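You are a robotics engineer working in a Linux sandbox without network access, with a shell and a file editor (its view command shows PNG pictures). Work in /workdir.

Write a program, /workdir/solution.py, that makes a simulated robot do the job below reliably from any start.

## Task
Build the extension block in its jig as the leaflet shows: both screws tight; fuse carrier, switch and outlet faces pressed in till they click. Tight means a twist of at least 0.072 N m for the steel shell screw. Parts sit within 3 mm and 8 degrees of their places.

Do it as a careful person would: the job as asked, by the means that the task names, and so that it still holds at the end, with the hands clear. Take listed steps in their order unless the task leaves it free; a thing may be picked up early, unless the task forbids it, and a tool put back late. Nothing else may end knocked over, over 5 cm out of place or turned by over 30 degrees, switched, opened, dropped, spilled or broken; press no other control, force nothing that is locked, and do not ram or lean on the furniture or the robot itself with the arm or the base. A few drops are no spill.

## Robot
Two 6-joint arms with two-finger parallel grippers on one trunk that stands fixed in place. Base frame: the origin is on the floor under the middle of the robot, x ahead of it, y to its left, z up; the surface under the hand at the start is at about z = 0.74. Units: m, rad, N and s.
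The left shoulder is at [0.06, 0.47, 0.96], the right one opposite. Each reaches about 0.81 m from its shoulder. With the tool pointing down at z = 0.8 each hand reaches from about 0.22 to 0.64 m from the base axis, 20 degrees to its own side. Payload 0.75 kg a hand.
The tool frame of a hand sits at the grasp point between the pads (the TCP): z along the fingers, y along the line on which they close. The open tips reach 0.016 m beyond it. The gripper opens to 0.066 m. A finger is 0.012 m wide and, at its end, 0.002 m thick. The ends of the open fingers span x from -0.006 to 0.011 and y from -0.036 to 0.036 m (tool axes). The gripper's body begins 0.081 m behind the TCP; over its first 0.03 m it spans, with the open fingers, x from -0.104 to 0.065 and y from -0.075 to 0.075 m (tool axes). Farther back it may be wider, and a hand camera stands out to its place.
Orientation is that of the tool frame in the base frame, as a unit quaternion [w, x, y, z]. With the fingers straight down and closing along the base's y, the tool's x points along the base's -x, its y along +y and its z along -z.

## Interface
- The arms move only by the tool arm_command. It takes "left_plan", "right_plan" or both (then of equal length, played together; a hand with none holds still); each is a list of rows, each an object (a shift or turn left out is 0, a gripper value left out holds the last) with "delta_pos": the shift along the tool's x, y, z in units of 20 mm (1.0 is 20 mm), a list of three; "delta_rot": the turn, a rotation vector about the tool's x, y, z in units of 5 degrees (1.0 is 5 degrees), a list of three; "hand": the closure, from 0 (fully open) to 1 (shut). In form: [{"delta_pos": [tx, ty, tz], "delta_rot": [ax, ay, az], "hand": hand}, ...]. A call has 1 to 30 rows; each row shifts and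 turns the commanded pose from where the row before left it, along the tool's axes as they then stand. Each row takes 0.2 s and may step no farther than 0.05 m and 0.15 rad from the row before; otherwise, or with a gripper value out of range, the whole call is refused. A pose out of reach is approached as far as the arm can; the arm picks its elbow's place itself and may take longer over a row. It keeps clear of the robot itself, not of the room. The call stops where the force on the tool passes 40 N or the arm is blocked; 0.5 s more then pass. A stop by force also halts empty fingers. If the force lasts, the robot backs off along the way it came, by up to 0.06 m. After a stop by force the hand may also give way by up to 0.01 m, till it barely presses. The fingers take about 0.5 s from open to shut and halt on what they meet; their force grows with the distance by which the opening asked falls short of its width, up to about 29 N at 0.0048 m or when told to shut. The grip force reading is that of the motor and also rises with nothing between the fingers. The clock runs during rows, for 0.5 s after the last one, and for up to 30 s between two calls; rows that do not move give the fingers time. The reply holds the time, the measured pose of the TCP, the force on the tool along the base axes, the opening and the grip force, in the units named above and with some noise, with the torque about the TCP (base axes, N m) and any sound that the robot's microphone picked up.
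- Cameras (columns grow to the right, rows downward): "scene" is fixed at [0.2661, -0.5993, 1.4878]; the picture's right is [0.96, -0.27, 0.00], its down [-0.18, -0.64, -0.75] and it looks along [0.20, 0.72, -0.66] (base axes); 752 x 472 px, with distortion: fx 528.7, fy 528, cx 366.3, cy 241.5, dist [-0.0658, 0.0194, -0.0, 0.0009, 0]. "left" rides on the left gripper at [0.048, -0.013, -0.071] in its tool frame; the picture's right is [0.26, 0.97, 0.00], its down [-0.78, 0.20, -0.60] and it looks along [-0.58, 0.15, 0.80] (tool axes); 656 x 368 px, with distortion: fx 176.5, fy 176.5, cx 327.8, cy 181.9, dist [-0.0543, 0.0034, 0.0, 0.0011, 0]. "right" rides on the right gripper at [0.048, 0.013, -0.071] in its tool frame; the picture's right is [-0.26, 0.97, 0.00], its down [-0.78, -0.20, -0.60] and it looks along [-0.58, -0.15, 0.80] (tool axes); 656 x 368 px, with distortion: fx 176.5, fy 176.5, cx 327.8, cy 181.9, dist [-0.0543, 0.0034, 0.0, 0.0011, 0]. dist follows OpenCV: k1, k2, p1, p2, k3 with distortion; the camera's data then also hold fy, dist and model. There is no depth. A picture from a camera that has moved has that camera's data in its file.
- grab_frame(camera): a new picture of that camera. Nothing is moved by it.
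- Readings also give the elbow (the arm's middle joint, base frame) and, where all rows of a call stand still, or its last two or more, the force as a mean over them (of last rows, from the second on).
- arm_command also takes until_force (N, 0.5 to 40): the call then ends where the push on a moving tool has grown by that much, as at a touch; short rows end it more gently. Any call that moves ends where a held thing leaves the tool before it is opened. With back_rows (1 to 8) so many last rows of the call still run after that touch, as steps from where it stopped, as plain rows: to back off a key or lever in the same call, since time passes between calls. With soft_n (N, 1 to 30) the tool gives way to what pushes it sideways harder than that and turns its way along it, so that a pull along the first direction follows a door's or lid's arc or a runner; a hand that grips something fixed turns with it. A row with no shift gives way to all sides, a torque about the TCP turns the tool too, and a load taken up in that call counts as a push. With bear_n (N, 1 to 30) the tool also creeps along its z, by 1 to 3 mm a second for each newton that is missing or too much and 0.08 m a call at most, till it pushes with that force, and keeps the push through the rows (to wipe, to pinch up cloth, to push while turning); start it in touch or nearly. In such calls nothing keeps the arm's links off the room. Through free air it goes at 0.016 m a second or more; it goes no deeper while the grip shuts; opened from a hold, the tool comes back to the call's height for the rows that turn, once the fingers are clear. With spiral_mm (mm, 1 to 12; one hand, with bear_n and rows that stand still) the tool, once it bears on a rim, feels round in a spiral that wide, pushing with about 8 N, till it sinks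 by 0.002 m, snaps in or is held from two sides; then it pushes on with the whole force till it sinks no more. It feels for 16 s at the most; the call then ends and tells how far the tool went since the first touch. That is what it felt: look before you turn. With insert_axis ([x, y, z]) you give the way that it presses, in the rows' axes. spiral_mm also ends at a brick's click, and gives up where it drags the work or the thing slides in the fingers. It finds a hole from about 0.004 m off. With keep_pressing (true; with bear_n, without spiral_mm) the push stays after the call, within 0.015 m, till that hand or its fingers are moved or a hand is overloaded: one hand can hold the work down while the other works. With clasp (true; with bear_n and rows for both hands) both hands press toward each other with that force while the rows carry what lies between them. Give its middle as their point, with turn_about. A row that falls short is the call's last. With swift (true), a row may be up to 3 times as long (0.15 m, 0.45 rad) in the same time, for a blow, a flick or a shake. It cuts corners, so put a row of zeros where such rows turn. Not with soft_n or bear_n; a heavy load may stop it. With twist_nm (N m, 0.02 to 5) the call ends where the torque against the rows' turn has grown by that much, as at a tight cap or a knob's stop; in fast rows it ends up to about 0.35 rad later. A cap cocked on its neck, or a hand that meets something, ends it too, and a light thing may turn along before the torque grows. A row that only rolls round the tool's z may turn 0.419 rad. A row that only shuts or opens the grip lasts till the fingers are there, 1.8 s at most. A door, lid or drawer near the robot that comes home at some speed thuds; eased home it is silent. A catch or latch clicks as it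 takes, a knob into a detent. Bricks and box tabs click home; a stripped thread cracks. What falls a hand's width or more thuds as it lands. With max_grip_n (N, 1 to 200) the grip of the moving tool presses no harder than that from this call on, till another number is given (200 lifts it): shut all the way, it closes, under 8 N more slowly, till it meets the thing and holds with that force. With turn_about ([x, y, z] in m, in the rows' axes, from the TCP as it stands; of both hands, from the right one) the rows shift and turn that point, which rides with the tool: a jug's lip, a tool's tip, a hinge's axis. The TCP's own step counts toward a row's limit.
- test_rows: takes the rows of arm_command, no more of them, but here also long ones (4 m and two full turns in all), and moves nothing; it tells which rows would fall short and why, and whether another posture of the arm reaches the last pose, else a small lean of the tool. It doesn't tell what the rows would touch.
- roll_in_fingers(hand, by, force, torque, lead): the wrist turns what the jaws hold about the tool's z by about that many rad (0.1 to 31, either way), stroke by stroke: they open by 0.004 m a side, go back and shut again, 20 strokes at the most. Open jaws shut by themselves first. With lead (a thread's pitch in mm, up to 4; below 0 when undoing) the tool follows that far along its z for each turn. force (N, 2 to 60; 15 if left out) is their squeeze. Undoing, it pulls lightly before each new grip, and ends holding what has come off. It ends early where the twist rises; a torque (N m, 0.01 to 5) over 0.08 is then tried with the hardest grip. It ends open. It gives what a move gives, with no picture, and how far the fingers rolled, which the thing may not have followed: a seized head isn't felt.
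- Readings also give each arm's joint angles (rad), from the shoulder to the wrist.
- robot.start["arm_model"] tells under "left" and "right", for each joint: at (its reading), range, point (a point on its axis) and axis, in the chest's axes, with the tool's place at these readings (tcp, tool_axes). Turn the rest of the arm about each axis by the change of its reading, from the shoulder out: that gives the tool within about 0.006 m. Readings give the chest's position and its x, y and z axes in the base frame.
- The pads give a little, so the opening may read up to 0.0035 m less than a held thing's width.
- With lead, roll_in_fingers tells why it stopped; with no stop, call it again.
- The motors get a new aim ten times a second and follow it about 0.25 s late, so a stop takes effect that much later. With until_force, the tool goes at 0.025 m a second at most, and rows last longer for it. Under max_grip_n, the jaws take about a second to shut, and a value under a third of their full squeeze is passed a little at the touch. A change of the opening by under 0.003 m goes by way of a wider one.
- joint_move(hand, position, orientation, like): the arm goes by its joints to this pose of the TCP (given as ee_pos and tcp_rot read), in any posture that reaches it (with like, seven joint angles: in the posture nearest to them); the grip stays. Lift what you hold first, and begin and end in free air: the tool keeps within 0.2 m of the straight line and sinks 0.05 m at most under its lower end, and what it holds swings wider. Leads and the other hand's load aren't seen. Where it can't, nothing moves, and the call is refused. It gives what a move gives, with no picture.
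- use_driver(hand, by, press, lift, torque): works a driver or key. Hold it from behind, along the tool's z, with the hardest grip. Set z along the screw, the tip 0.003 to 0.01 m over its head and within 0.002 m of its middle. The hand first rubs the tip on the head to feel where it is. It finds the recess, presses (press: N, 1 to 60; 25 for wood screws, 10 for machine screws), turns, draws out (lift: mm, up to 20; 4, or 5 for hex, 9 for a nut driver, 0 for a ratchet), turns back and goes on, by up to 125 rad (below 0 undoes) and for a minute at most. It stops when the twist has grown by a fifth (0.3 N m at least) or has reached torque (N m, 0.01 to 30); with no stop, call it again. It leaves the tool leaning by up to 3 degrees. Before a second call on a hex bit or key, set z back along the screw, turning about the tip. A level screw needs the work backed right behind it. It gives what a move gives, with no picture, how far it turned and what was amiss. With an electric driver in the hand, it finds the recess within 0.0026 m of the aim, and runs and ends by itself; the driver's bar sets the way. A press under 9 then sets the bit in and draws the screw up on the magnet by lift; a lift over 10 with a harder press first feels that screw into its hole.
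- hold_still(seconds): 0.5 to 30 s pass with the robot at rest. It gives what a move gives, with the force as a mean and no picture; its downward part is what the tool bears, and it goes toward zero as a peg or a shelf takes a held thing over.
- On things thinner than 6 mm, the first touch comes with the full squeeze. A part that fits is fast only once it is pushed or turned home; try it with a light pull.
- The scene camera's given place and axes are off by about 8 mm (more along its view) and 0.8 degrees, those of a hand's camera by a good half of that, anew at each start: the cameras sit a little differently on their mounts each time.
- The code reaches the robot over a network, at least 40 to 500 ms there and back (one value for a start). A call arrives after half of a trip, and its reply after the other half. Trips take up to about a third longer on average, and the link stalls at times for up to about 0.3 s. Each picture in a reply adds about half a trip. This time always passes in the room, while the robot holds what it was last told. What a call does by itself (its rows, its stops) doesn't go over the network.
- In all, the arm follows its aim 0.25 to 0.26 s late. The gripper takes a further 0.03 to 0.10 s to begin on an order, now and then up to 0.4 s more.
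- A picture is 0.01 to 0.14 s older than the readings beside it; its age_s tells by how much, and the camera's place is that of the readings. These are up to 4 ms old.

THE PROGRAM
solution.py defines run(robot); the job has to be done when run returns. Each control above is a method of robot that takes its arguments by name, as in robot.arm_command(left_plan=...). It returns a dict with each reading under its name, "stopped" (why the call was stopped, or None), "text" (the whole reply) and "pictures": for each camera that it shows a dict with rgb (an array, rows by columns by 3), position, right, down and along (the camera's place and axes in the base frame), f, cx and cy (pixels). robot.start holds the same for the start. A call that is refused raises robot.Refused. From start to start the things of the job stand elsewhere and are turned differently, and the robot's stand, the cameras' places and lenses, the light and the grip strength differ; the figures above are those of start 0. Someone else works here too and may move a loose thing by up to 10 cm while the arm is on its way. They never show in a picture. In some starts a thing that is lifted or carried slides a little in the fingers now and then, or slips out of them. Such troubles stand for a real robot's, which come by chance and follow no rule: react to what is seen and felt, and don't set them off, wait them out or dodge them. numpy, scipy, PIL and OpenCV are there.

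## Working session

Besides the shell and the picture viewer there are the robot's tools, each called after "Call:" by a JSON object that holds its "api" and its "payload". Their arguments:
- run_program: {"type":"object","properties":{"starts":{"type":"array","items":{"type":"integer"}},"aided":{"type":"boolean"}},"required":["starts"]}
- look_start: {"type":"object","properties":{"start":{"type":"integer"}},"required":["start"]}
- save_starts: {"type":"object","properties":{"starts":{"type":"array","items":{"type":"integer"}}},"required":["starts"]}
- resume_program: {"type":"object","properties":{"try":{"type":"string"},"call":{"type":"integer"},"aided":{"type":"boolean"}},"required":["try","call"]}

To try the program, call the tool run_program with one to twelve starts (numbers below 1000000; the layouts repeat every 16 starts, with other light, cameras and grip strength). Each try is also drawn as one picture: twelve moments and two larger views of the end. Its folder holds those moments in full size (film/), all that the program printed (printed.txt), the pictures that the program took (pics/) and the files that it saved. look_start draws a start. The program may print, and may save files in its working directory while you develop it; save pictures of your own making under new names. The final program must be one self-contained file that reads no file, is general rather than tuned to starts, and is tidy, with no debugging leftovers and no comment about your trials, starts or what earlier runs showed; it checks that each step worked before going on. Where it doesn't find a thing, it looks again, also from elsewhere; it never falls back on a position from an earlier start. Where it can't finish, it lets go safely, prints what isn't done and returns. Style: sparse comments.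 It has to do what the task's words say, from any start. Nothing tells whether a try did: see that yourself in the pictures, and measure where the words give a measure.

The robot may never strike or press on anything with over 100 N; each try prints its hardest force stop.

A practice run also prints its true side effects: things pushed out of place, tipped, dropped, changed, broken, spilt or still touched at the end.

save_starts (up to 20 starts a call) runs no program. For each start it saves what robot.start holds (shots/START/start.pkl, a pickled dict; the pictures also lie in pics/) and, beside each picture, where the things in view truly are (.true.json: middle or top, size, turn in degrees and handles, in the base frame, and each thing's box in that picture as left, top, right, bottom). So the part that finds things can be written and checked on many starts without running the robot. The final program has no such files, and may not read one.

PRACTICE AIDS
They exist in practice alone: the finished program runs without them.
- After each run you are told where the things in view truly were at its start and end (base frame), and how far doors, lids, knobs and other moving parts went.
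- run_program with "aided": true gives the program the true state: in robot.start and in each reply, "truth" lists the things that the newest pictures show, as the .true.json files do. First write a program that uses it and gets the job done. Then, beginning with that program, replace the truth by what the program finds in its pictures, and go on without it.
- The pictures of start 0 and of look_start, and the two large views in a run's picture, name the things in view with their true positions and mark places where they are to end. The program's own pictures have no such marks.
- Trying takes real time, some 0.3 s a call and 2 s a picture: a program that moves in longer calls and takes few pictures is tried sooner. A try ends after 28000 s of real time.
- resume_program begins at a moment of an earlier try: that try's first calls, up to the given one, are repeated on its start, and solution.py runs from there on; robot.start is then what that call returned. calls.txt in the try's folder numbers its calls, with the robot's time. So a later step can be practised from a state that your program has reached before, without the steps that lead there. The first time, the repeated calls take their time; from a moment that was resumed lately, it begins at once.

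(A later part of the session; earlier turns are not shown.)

View /workdir/v/a.png

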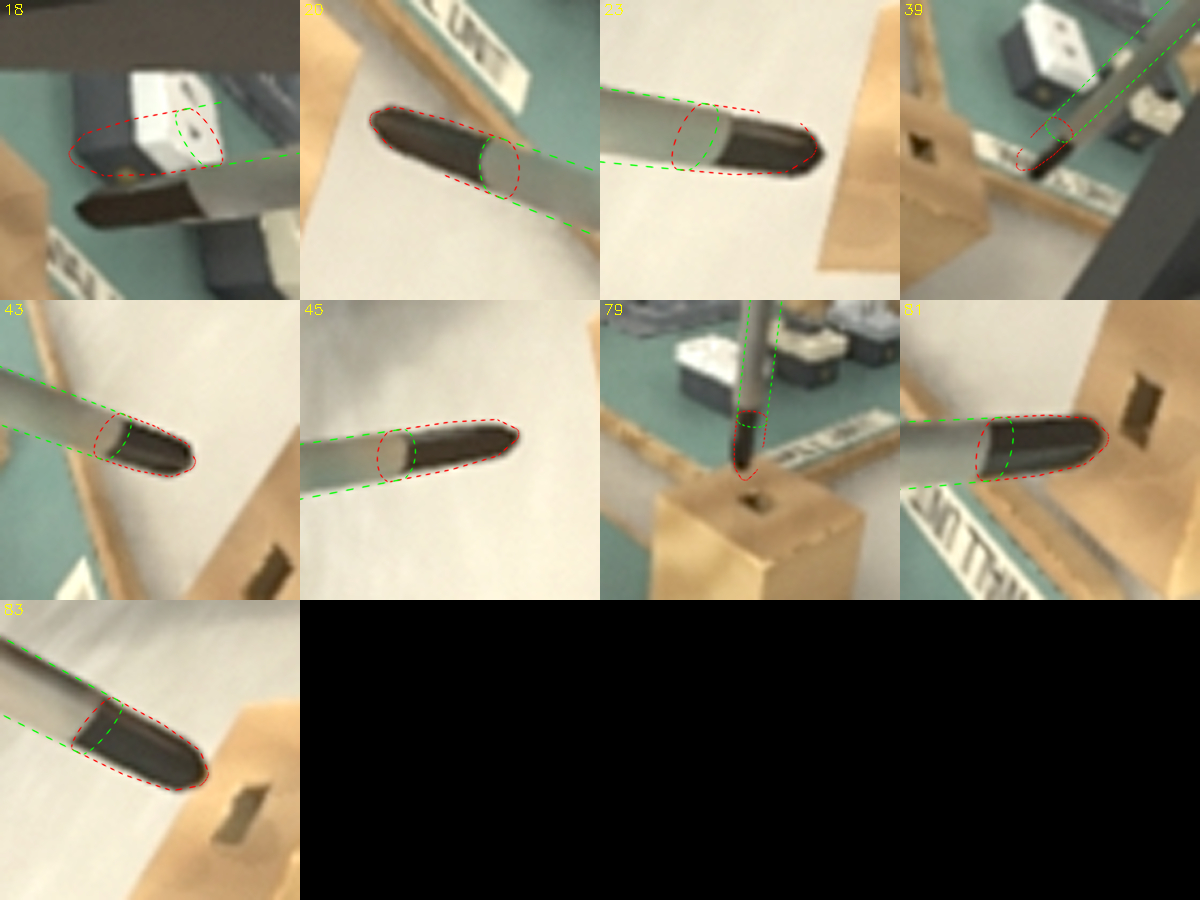

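```bash
cd /workdir; wc -l src/*.py; cat src/87_driver.py
```

```text
   160 src/00_geometry.py
   156 src/10_shapes.py
   102 src/15_parts.py
   219 src/20_vision.py
    74 src/30_room.py
   277 src/40_arm.py
   210 src/50_survey.py
   393 src/55_finding.py
   318 src/60_handling.py
   133 src/70_board.py
   300 src/80_assembly.py
   117 src/85_screws.py
   246 src/87_driver.py
    56 src/90_job.py
  2761 total
# ---------------------------------------------------------------- the last turn, with the screwdriver

BIT = Dark(lathe((.8, 0), (2.4, 2.5), (3, 8), (3, 14), sides=16))
SHAFT = Shape([lathe((3, 13), (3, 60), sides=16)])
HEAD = Dark(lathe((4.5, -3.2), (4.5, -1.4), (3, 0), sides=16))
POST = Shape([box(0, 0, 30, 30, -58, 0)], marks=outline(0, 0, 7, 7, 0))
ROLL, STAND_DEPTH, HANDLE_WIDTHS = 2.6, .054, (.03, .034)
FINAL_TWIST, MOST_FRICTION = .22, .15  # N m; the wrist's reading needs a wide margin over the 0.072 asked for

# Only the right hand reaches the stand. From behind it reaches the right screw, from the side the left one too.
END_HOLD = Record(grip=pose(downward(0), .165 * Z), at_stand=1.5 * np.pi, at_screw=np.pi + ROLL)
SIDE_HOLD = Record(grip=pose(downward(0, -90 * DEG), .146 * Z), at_stand=70 * DEG, at_screw=33 * DEG)
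TOP_GRIP = pose(downward(0), .187 * Z)


def bearing(point, origin):
    return np.arctan2(point[1] - origin[1], point[0] - origin[0])


def aimed(T, tip, point):
    """The pose nearest to T that has its origin at the tip and its z axis through the point."""
    return pose(rot(np.cross(T[:3, 2], unit(point - tip))) @ T[:3, :3], tip)


class Driving(Screwing):
    def __init__(self, robot):
        super().__init__(robot)
        self.left, self.right = self.arms['left'], self.arms['right']
        self.driver, self.hold = Part(DRIVER, None), END_HOLD

    def obstacles(self, without=None, sunk=0):
        obstacles, T = super().obstacles(without, sunk), self.right.T
        if not self.right.has(DRIVER):
            return obstacles
        return Obstacles(obstacles.blocks + driver(self.held_pose(), 0, 0)[:2]
                         + [block(T, (-28, 14), (-36, 36), (-84, 0)), block(T, (-104, 60), (-70, 70), (-300, -76))])

    def check_driver(self):
        if not self.right.holds(.012):
            raise Lost('the screwdriver has slipped out of the fingers')

    def held_pose(self):
        return self.right.T @ inv(self.driver.grip)

    def tip_is_at(self, tip):
        self.driver.grip = inv(aimed(self.held_pose(), tip, self.right.T[:3, 3])) @ self.right.T

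    def standing(self, tip, swing):
        """The driver's pose, swung out of the right arm's plane and leaning as far as the reach asks."""
        for lean in np.arange(0, 4.5, .5) * DEG:
            T = pose(rot(Z * bearing(tip, SHOULDER['right'])) @ rot(-Y * lean) @ rot(Z * swing), tip)
            if inverse('right', shifted(T, .012 * Z) @ self.hold.grip)[2] > .66:
                break
        return T

    def close_in(self, arm, start, T):
        """Brings the open fingers around the driver's handle and shuts them."""
        self.travel(arm, inverse(arm.side, start), OPEN, .015)
        self.take_bearings(arm)
        for share in .4, .8, 1:
            arm.trim()
            arm.move(nudged(start, gap(start, T) * share), step=.005)
        arm.settle()
        arm.shut(*HANDLE_WIDTHS)
        note('driver', arm.side, arm.width * 1e3, (gap(T, arm.T) * 1e3).round(1), DEV.robot.drv())  #D
        if not arm.holds():
            arm.stay(4, opening=OPEN)
            arm.move(start, step=.006)
            raise Trouble('the fingers did not get around the screwdriver')

    def take_driver(self, hold):
        self.hold = hold
        T = self.standing((self.jig @ DRIVER.seats[0])[:3, 3], hold.at_stand) @ hold.grip
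        self.park(self.right)
        self.close_in(self.right, T @ at(z=-70), T)
        self.driver.grip, self.right.part = hold.grip, self.driver
        self.right.move(shifted(self.right.T, Z * (STAND_DEPTH + .02)), step=.006)

    def bring_driver(self, T):
        """Takes the driver up, across and down to a little above the pose."""
        arm, grip = self.right, self.driver.grip
        self.check_driver()
        self.park(arm)
        arm.settle()
        path = arm.line(self.held_pose() @ at(z=10) @ grip, step=.003, fine=True)
        up, over = (arm.raised(q, self.jig[2, 3] + .08 + grip[2, 3]) for q in (path[-1], inverse(arm.side, T @ grip)))
        if arm.play([*path, *arm.sweep(path[-1], up, .008), up, *arm.sweep(up, over, .02)]):
            raise Trouble('the arm was stopped on its way')
        arm.reset()
        arm.move(T @ at(z=18) @ grip, step=.005)
        self.look(arm)
        arm.trim()
        arm.move(T @ at(z=10) @ grip, step=.003)
        self.check_driver()

    def lookout(self, spot, side):
        """The nearest free place on that side from which the left camera has a low view of the spot and the bit."""
        arm, obstacles = self.left, self.obstacles()
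        view, points = arm.view(), spot + fill((-12, 12), (-12, 12), (-4, 36), 50) * MM
        for distance in np.linspace(.09, .26, 4000):
            R = random_attitude()
            eye = spot + distance * unit(level(side + RANDOM.normal() * .08) + Z * RANDOM.uniform(.55, .85))
            T = pose(R, eye - R @ arm.mount[:3, 3])
            q, view.T = inverse(arm.side, T), T @ arm.mount
            if (unit(spot - eye) @ view.T[:3, 2] > .65 and comfortable(q) and view.sees(points).all()
                    and obstacles.arm_clearance(arm.side, q, hand_points(OPEN)) > .02):
                return q
        raise Trouble('no place to look from')

    def watch(self, mark, spot):
        """A picture from the left hand, set right by the mark that stands at the spot."""
        view, T = self.look(self.left), pose(self.jig[:3, :3], spot)
        shifts = lattice((4, 4, 0), .5) * (1 + (mark is POST))
        T = shifted(T, shifts[np.argmax(edge_match(mark, T, [view], shifts, .9) - (norm(shifts) / shifts.max() / 4) ** 2)])
        found = fit([mark], T, [view], (1, 1, .1, .01, .01, .01), (2, 1.5))
        view.T = shifted(view.T, spot - found.T[:3, 3])
        note('  watch', found.score, ((found.T[:3, 3] - spot) * 1e3).round(1), 'from', ((view.T[:3, 3] - spot) * 1e3).round())  #D
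        return view

    def find_bit(self, mark, spot):
        """Looks at the bit over a mark from three sides and takes note of how the driver sits in the right hand."""
        views = []
        for side in bearing(SHOULDER['left'], spot) + np.array([1, 0, -1]) * (30 if mark is POST else 45) * DEG:
            with contextlib.suppress(Trouble):
                self.travel(self.left, self.lookout(spot, side), OPEN, .017)
                views.append(self.watch(mark, spot))
        if len(views) < 2:
            raise Trouble('the bit cannot be looked at')
        T = self.held_pose()
        for reach in (21, 21, 6), (3, 3, 2):
            shifts = lattice(reach, max(reach[0] / 14, .3))
            match = sum(edge_match(shape, T, views, shifts, 1.) for shape in (BIT, SHAFT)) - (norm(shifts) / .06) ** 2
            found = fit([BIT, SHAFT], shifted(T, shifts[match.argmax()]), views, (1, 1, 1, .5, .5, .01), (2, 1.5))
            T = aimed(T, found.T[:3, 3], self.right.T[:3, 3])
        note(' tip', found.score, ((T[:3, 3] - spot) * 1e3).round(1), 'local', (apply(inv(self.right.T), T[:3, 3]) * 1e3).round(1), DEV.robot.drv())  #D
        [picture(view, [(mark, pose(self.jig[:3, :3], spot)), (BIT, found.T), (SHAFT, found.T)], 'bit') for view in views]  #D
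        if found.score < .15:
            raise Trouble('the bit was not found')
        self.tip_is_at(T[:3, 3])

    def set_bit(self, T, depth):
        """Lets the bit down by so much, from a hover right above the pose; returns how deep it has gone."""
        fitting = Fitting(self.right, T)
        fitting.peck(UP * .006, learn=(.75, .75, .4, 0))
        for k in range(9):
            if norm(fitting.peck(UP * .003, learn=(.5, .5, .3, 0))[:2]) < .0007 + .0001 * k:
                break
        self.right.move(fitting.tool(-UP * depth), step=.0015, fine=True)
        note('set', f4(fitting.place()), DEV.robot.drv())  #D
        self.check_driver()
        return -fitting.place()[2]

    def twist(self, arm, T):
        """Presses on the driver and rolls it, step by step; tells whether the wrist has felt the final twist."""
        grip, twists = inv(T) @ arm.T, []
        for angle in np.arange(.15, 2 * ROLL, .15):
            stopped = arm.move(T @ at(z=-1, yaw=-angle) @ grip, force=-4 * Z, fine=True)
            twists.append(arm.reply[arm.side + '_torque'][2])
            astray = stopped or norm(gap(T, arm.T @ inv(grip))[:3] * [1, 1, 2]) > .01
            tight = twists[-1] - min(np.median(twists), MOST_FRICTION) > FINAL_TWIST
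            note('  twist', round(angle / DEG), twists[-1], 'lag', round((inverse(arm.side, arm.aim) - inverse(arm.side, arm.read_pose))[5] * 1e3), ((inv(T) @ arm.T @ inv(grip))[:3, 3] * 1e3).round(1), arm.width * 1e3, DEV.robot.true(SCREW, T)['yaw'], DEV.robot.drv())  #D
            if tight or astray:
                break
        arm.move(T @ at(z=-1, yaw=.08 - angle) @ grip, fine=True)
        return tight and not astray

    def twist_with_left(self, head):
        """The left hand takes the driver's top and turns it, while the right one's fingers stand guard."""
        left, right = self.left, self.right
        right.relax()
        right.stay(1)
        T = aimed(pose(rot(Z * (bearing(head, SHOULDER['left']) + np.pi + ROLL))), head - .0015 * Z, right.T[:3, 3])
        start = min((T @ TOP_GRIP @ at(x, 0, -8) for x in (-45, 45)), key=lambda U: norm(U[:3, 3] - SHOULDER['left']))
        self.close_in(left, start, T @ TOP_GRIP)
        right.stay(3, opening=right.width + .012)
        self.driver.grip, left.part = inv(T) @ left.T, self.driver
        tight = self.twist(left, T)
        tip = (left.T @ inv(self.driver.grip))[:3, 3]
        right.shut(*HANDLE_WIDTHS)
        self.driver.grip, left.part = self.hold.grip, None
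        self.tip_is_at(tip)
        left.relax()
        left.stay(4, opening=OPEN)
        return tight

    def into_stand(self):
        """Lets the driver down into the stand's hole; tells whether it stands on the hole's floor."""
        arm = self.right
        T = self.standing(apply(self.jig @ DRIVER.seats[0], STAND_DEPTH * Z), self.hold.at_stand)
        self.bring_driver(T)
        self.find_bit(POST, T[:3, 3])
        if any(self.set_bit(T, .005) > .0027 for _ in range(2)):
            for depth in 12, 49:
                arm.move(T @ at(z=-depth) @ self.driver.grip, step=.004)
                note('  down', (gap(T, self.held_pose()) * 1e3).round(1), DEV.robot.drv())  #D
                if gap(self.held_pose(), T)[2] < .6 * depth * MM:
                    return False
            return arm.feel_down(.014)

    def return_driver(self):
        arm = self.right
        for _ in range(6):
            with contextlib.suppress(Trouble):
                if self.into_stand():
                    break
        else:
            print('The screwdriver is not back in its stand.')
        note('returned', DEV.robot.drv())  #D
        self.let_go(arm, OPEN)
        arm.move(arm.T @ at(z=-70), step=.008)
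        note('returned', DEV.robot.drv())  #D

    def drive(self, head):
        """Sets the bit into the head and turns it; tells whether the screw is tight."""
        T = self.standing(head, self.hold.at_screw)
        self.bring_driver(T)
        self.find_bit(HEAD, head)
        self.set_bit(T, .003)
        if self.hold is SIDE_HOLD:
            tight = self.twist_with_left(head)
        else:
            tight = self.twist(self.right, aimed(self.held_pose(), head - .0015 * Z, self.right.T[:3, 3]))
        if tight:
            self.tip_is_at(head - .003 * Z)
        return tight

    def tighten(self, seat):
        """Gives a screw that is finger-tight its last turn; tells whether that worked."""
        tight = False
        for _ in range(5):
            try:
                if not self.right.has(DRIVER):
                    self.take_driver(END_HOLD if seat[0, 3] > 0 else SIDE_HOLD)
                tight = self.drive(apply(self.jig @ seat, (.016 + HEAD_HEIGHT) * Z))
            except Lost:
                note('TROUBLE', traceback.format_exc())  #D
                break
            except Trouble:
                note('TROUBLE', traceback.format_exc())  #D
                continue
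            if tight:
                break
        note('DRIVEN', tight)  #D
        if self.right.has(DRIVER):
            self.return_driver()
        return tight
```

```bash
cd /workdir; cat src/90_job.py; cat dev/aid.py; cat dev/z3.py; cat dev/build.py
```

```text
# ---------------------------------------------------------------- the job

class Job(Driving):
    def build(self, steps):
        self.scan()
        self.take_stock()
        checkpoint(self, 'stock')  #D
        self.move_board(self.working_pose())
        checkpoint(self, 'near')  #D
        self.work(steps)

    def work(self, steps):
        """Works through the steps, striking each one off when it is done."""
        for step in list(steps):
            if step.action == 'fit':
                self.install(step.kind, step.seat)
            else:
                self.screw_in(step.seat)
                checkpoint(self, 'rolled')  #D
            if step.action == 'fit' or self.tighten(step.seat):
                steps[:] = [other for other in steps if other is not step]
            if step.action != 'fit': checkpoint(self, 'tight')  #D
            self.press_again()

    def leave(self):
        self.free_hands()
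        try:
            self.move_board(self.home)
        finally:
            self.park()


def leaflet_steps():
    return [Record(action=action, kind=kind, seat=seat)
            for kind in KINDS for action in ('fit', 'tighten')[:1 + (kind is SCREW)] for seat in kind.seats]


def run(robot):
    robot = Truth(Rec(robot))  #D
    job, steps = Job(robot), leaflet_steps()
    DEV.S = job  #D
    try:
        job.build(steps)
    except Exception as trouble:
        note(traceback.format_exc())  #D
        print(f'Stopped: {trouble!r}.')
    if steps:
        print('Not done:', ', '.join(f'{step.action} {step.kind.name}' for step in steps))
    try:
        job.leave()
    except Exception as trouble:
        note(traceback.format_exc())  #D
        print(f'The board may not be back in its place: {trouble!r}.')
    note('END', len(steps), (gap(job.home, job.jig) * 1e3).round(1))  #D
import sys,time,pickle,traceback,os; sys.path.insert(0,'/workdir/dev')
from rec import Rec
np.set_printoptions(precision=3,suppress=True,linewidth=250)
NAMES={'grey cord sleeve':SLEEVE,'upper block shell':UPPER,'brass contact strip':STRIP,'blue fuse carrier':FUSE,'black mains switch':SWITCH,'steel shell screw':SCREW,'pink outlet face':FACE}
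DEV=Record(f=None,robot=None,n=0,S=None)
def short(x):
    if isinstance(x,(float,np.floating)): return round(float(x),2)
    if isinstance(x,(tuple,list)): return type(x)(short(y) for y in x)
    return x
def note(*a):
    if DEV.f is None: DEV.f=open('log.txt','w')
    print(f'[{getattr(DEV.robot,"n",0)} {getattr(DEV.robot,"now",0):.0f}s c{time.process_time():.0f}]',*[short(x) for x in a],file=DEV.f,flush=True)
def picture(v,items,tag):
    os.makedirs('dbg',exist_ok=True); w=copy.copy(v); w.cache={}; w.arm=None; w.rgb=None; w.range=None; w.mask=cv2.imencode('.png',(v.range==0).astype(np.uint8))[1]; w.side=v.arm.side; w.call=v.call=getattr(v,'call',DEV.robot.last)
    w.jig=DEV.S.jig; w.held=v.arm.part and (v.arm.part.kind.name,v.arm.part.grip); w.parts=[(p.kind.name,p.T,p.seat is not None) for p in DEV.S.parts]
    names={id(k.shape):n for n,k in NAMES.items()}; names.update({id(LOWER):'lower',id(CLOSED):'closed',id(MAT_SHAPE):'mat',id(HEAD):'head',id(POST):'post',id(BIT):'bit',id(SHAFT):'shaft'})
    pickle.dump((vars(w),[(names.get(id(s)),T) for s,T in items]),open(f'dbg/{w.call:04d}_{tag}.pkl','wb'))
def start_id(robot):
    return min(range(16),key=lambda s:norm(np.array(pickle.load(open(f'/workdir/shots/{s}/start.pkl','rb'))['left_ee_pos'])-robot.start['left_ee_pos']))
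NOBODY=dict(centre=[0,0,0],tilt=-1,yaw=0,foot_top_z=[0,0],name='')
class Truth:
    def __init__(s,robot): s.r=robot; s.start=robot.start; s.Refused=robot.Refused; s.things=[]; s.n=0; s.now=0; s.last=0; s.limit=1e9; s.add(robot.start); DEV.robot=s
    def __reduce__(s): return (str,('robot',))
    def add(s,r):
        new=r.get('truth') or []; s.now=r.get('time',s.now); s.new=new
        s.things=[t for t in s.things if not any(n['name']==t['name'] and (norm(np.subtract(n['centre'],t['centre']))<.02 or not any(w in t['name'] for w in('face','screw','strip','eye'))) for n in new)]+list(new)
    def __getattr__(s,name):
        if name.startswith('__'): raise AttributeError(name)
        def call(**kw):
            if s.n>s.limit and name=='grab_frame': raise Skip()
            r=getattr(s.r,name)(**kw); s.n+=1; s.add(r)
            if name=='grab_frame': s.last=s.n
            tail=r['text'].split('chest axes')[-1].split('\n')[1:] if name!='grab_frame' else []
            tail+=[l[:130] for l in r['text'].split('\n') if 'out of reach' in l]
            if r.get('stopped') or tail: note('   >>',name,r.get('stopped') or '',' '.join(tail)[:400])
            return r
        return call
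    def get(s,name): return [t for t in s.things if name in t['name']]
    def jig(s):
        t=s.get('lower block shell')
        return at(t[0]['centre'][0]*1e3,t[0]['centre'][1]*1e3,752,t[0]['yaw']*DEG) if t else DEV.S.jig
    def true(s,kind,T):
        c=apply(s.jig()@inv(DEV.S.jig)@T,kind.middle)
        return min([t for t in s.new if NAMES.get(t['name']) is kind] or [t for t in s.things if NAMES.get(t['name']) is kind] or [NOBODY],key=lambda t:norm(t['centre']-c))
    def err(s,kind,T):
        t=s.true(kind,T); U=s.jig()@inv(DEV.S.jig)@T
        if t is NOBODY: return ''
        return f"err {((apply(U,kind.middle)-t['centre'])*1e3).round(0)} tilt {np.arccos(np.clip(T[2,2],-1,1))/DEG:.0f}/{t['tilt']} yaw {yaw_of(U)/DEG:.0f}/{t['yaw']}"
    def drv(s): return ' '.join(f"drv {(apply(inv(s.jig()),t['centre'])[:2]*1e3).round()} z{(t['foot_top_z'][0]-.752)*1e3:.0f} t{90-t['tilt']}" for t in s.new if 'driver' in t['name'] and t['centre'][0]<.5)
    def rel(s,part):
        "true place of a part relative to the lower shell"
        t=s.true(part.kind,part.T); J=s.jig()
        return f"true {(apply(inv(J),t['centre'])*1e3).round(0)} yaw {t['yaw']-yaw_of(J)/DEG:.0f} tilt {t['tilt']} z {[round((z-.752)*1e3) for z in t['foot_top_z']]}"
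def checkpoint(S,tag):
    os.makedirs('state',exist_ok=True)
    d=dict(jig=S.jig,home=S.home,parts=[(p.kind.name,p.T,p.seat,p.grip) for p in S.parts],
           arms={h:{**{k:v for k,v in vars(a).items() if k not in('robot','reply','masks','part')},'part':a.part and S.parts.index(a.part)} for h,a in S.arms.items()})
    pickle.dump(d,open(f'state/{DEV.robot.n}.pkl','wb')); note('CHECKPOINT',tag)
def restore(S,path):
    d=pickle.load(open(path,'rb')); S.jig,S.home=d['jig'],d['home']; S.parts=[]
    for n,T,seat,grip in d['parts']:
        k=[k for k in KINDS if k.name==n][0]; p=Part(k,T); p.T=T; p.grip=grip; p.seat=None if seat is None else min(k.seats,key=lambda s:norm((s-seat)[:3,3])); S.parts.append(p)
    for h,v in d['arms'].items():
        a=S.arms[h]; vars(a).update(v); a.part=None if v['part'] is None else S.parts[v['part']]; a.masks={}; a.view()
def resumed(robot,cls,first,state):
    from rec import Rec
    robot=Truth(Rec(robot)); robot.start=pickle.load(open(f'/workdir/shots/{first}/start.pkl','rb')); S=DEV.S=cls(robot); restore(S,state)
    r=robot.hold_still(seconds=.5)
    for a in S.arms.values(): a.read(r)
    return S
def f4(w): return (w*[1e3,1e3,1e3,1/DEG]).round(1).tolist()
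def tz(F):
    "true foot height over the rim, centre height error, tilt, true xy from seat"
    if F.kind is DRIVER: return DEV.robot.drv()
    k=F.kind; T=F.arm.T@inv(F.part.grip); t=DEV.robot.true(k,T); rim=inv(DEV.S.jig)@F.rim
    c=apply(inv(DEV.robot.jig()@rim),t['centre'])-k.middle
    return f"true z {(t['foot_top_z'][0]-.752-rim[2,3])*1e3:.0f} c {(c*1e3).round(0).astype(int).tolist()} t {t['tilt']}"
class Skip(BaseException): pass
_work=Job.work
def dev_work(self,steps):
    for step in list(steps):
        DEV.robot.limit=DEV.robot.n+(520 if step.action=='tighten' else 300)
        try:
            _work(self,[step]); steps[:]=[s for s in steps if s is not step]
        except (Skip,Exception) as e:
            DEV.robot.limit=1e9
            note('SKIPPED',step.action,step.kind.name,repr(e),'' if isinstance(e,(Skip,Trouble)) else traceback.format_exc())
            self.free_hands()
            if step.kind is UPPER: break
    DEV.robot.limit=1e9
Job.work=dev_work
from show import *
run=sys.argv[1]; ims=[]; lab=[]
for f in sorted(glob.glob(f'/workdir/runs/{run}/dbg/*_bit.pkl'))[int(sys.argv[2]) if len(sys.argv)>2 else 0:][:12]:
    c=int(f.split('/')[-1][:4]); v,items=getview(run,c); items=[i for i in items if i[0] in (HEAD,BIT,SHAFT)]
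    p=v.project(items[0][1][:3,3]+.008*Z).astype(int)
    ims.append(draw(v,items,size=300,crop=[p[0]-35,p[1]-35,p[0]+35,p[1]+35])); lab.append(c); print(c,(v.T[:3,3]-items[0][1][:3,3])*1e3,p)
grid(ims,4,labels=lab)
"""build.py [dev|final|expN]"""
import glob,sys,re
src=''.join(open(f).read() for f in sorted(glob.glob('/workdir/src/[0-9]*.py'))).rstrip()+'\n'
open('/workdir/dev/lib.py','w').write(src)
aid=open('/workdir/dev/aid.py').read()
if len(sys.argv)>1:
    if sys.argv[1]=='final': out=''.join(l for l in src.splitlines(True) if not l.rstrip().endswith('#D'))
    elif sys.argv[1]=='dev': out=src+'\n\n'+aid
    else: out=src+'\n\n'+open(f'/workdir/dev/{sys.argv[1]}.py').read().replace('#AID',aid).replace('from lib import *','')
    compile(out,'solution','exec'); open('/workdir/solution.py','w').write(out)
```

```bash
cd /workdir/dev; cat show.py; grep -E "watch|tip|set |down|returned|TROUBLE" ../runs/029*/log.txt | cut -c1-200; ls ../runs | tail -3
```

```text
from dbg import *
from rec import *
NAMES={'grey cord sleeve':SLEEVE,'upper block shell':UPPER,'brass contact strip':STRIP,'blue fuse carrier':FUSE,'black mains switch':SWITCH,'steel shell screw':SCREW,'pink outlet face':FACE}
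LOGS={}
def getview(run,call):
    if run not in LOGS: LOGS[run]=calls(run)
    fs=sorted(glob.glob(f'/workdir/runs/{run}/dbg/{call:04d}_*.pkl')); d,items=pickle.load(open(fs[0],'rb'))
    for f in fs[1:]: items+=pickle.load(open(f,'rb'))[1]
    v=View.__new__(View); v.__dict__.update(d); r=unpack(LOGS[run][call][2]); v.rgb=r['pictures'][d['side']]['rgb']; v.range=(cv2.imdecode(d["mask"],0)==0)*np.int16(9999); v.truth=r.get('truth'); v.tag=fs[0].split('_')[-1][:-4]
    return v,[({'lower':LOWER,'closed':CLOSED,'mat':MAT_SHAPE,'head':HEAD,'post':POST,'bit':BIT,'shaft':SHAFT}.get(n) or NAMES[n].shape,T) for n,T in items if n]
if __name__=='__main__':
    ims=[];lab=[]; plain='-p' in sys.argv; full='-f' in sys.argv; args=[a for a in sys.argv[1:] if a[0]!='-']
    for a in args:
        if '_' in a: run=a; continue
        v,items=getview(run,int(a)); ims.append(draw(v,[] if plain else items,size=740 if full else 490,crop=[0,0,656,368] if full else [230,20,430,230] if v.side=='left' else [226,20,426,230],flip=False)); lab.append(f'{a} {v.tag}')
    grid(ims,2 if full else 3,labels=lab)
[18 1402s c1]   watch 0.27 [ 0.3 -4.1  0. ] from [-85.  89.  71.]
[20 1405s c2]   watch 0.26 [ 0.4 -4.5  0. ] from [-34. 119.  87.]
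[23 1417s c2]   watch 0.29 [ 2.5 -5.  -0. ] from [ 12. 103.  78.]
[23 1417s c2]  tip 0.27 [ 3.1  1.5 15.9] local [ -9.2  -3.3 157.5] drv [ 240. -106.] z64 t-2
[27 1428s c2] set [-0.1, 9.1, 4.3, 0.1] drv [ 237. -104.] z56 t-4
[30 1436s c2] set [-1.0, 4.8, 2.8, -0.3] drv [ 240. -108.] z55 t-6
[39 1459s c3]   watch 0.3 [ 0.5 -5.   0. ] from [-114.   97.  100.]
[43 1477s c4]   watch 0.36 [-0.8 -5.5  0. ] from [-35. 103.  72.]
[45 1484s c4]   watch 0.36 [ 2.3 -4.6  0. ] from [ 29. 107.  68.]
[45 1484s c5]  tip 0.34 [ -3.4 -19.3   9.5] local [  2.   13.1 158.8] drv [ 246. -108.] z62 t-7
[50 1495s c5] set [-1.5, 1.0, -4.1, 0.4] drv [ 235. -108.] z50 t1
[51 1496s c5]   down [ -0.3   1.5 -11.9   7.2  -4.5   5. ] drv [ 235. -108.] z42 t1
[52 1499s c5]   down [  1.2   0.9 -47.1   4.8  -2.4   2.6] drv [ 235. -106.] z7 t1
[56 1504s c5] returned drv [ 236. -106.] z4 t1
[59 1510s c5] returned drv [ 236. -106.] z4 t1
[79 1560s c5]   watch 0.31 [ 0.2 -4.8  0. ] from [-97. 113.  90.]
[81 1568s c6]   watch 0.26 [ 2.  -5.2 -0. ] from [-41. 104.  81.]
[83 1571s c6]   watch 0.29 [ 3.4 -5.   0. ] from [ 18. 109.  58.]
[83 1571s c6]  tip 0.51 [-2.2  8.7 10.9] local [-145.6    2.1   -1.5] drv [ 233. -105.] z68 t6
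[86 1580s c6] set [-0.1, -0.6, -5.3, -0.7] drv [ 236. -108.] z53 t2
[87 1581s c6]   down [  0.7  -0.5 -13.   -1.1  -3.6  -1.3] drv [ 236. -106.] z46 t2
[88 1584s c6]   down [  1.4  -0.8 -50.5  -2.6  -4.3  -3.4] drv [ 236. -106.] z8 t2
[92 1588s c6] returned drv [ 237. -106.] z4 t2
[95 1594s c6] returned drv [ 236. -107.] z4 t1
027_start23
028_start23
029_start23
```

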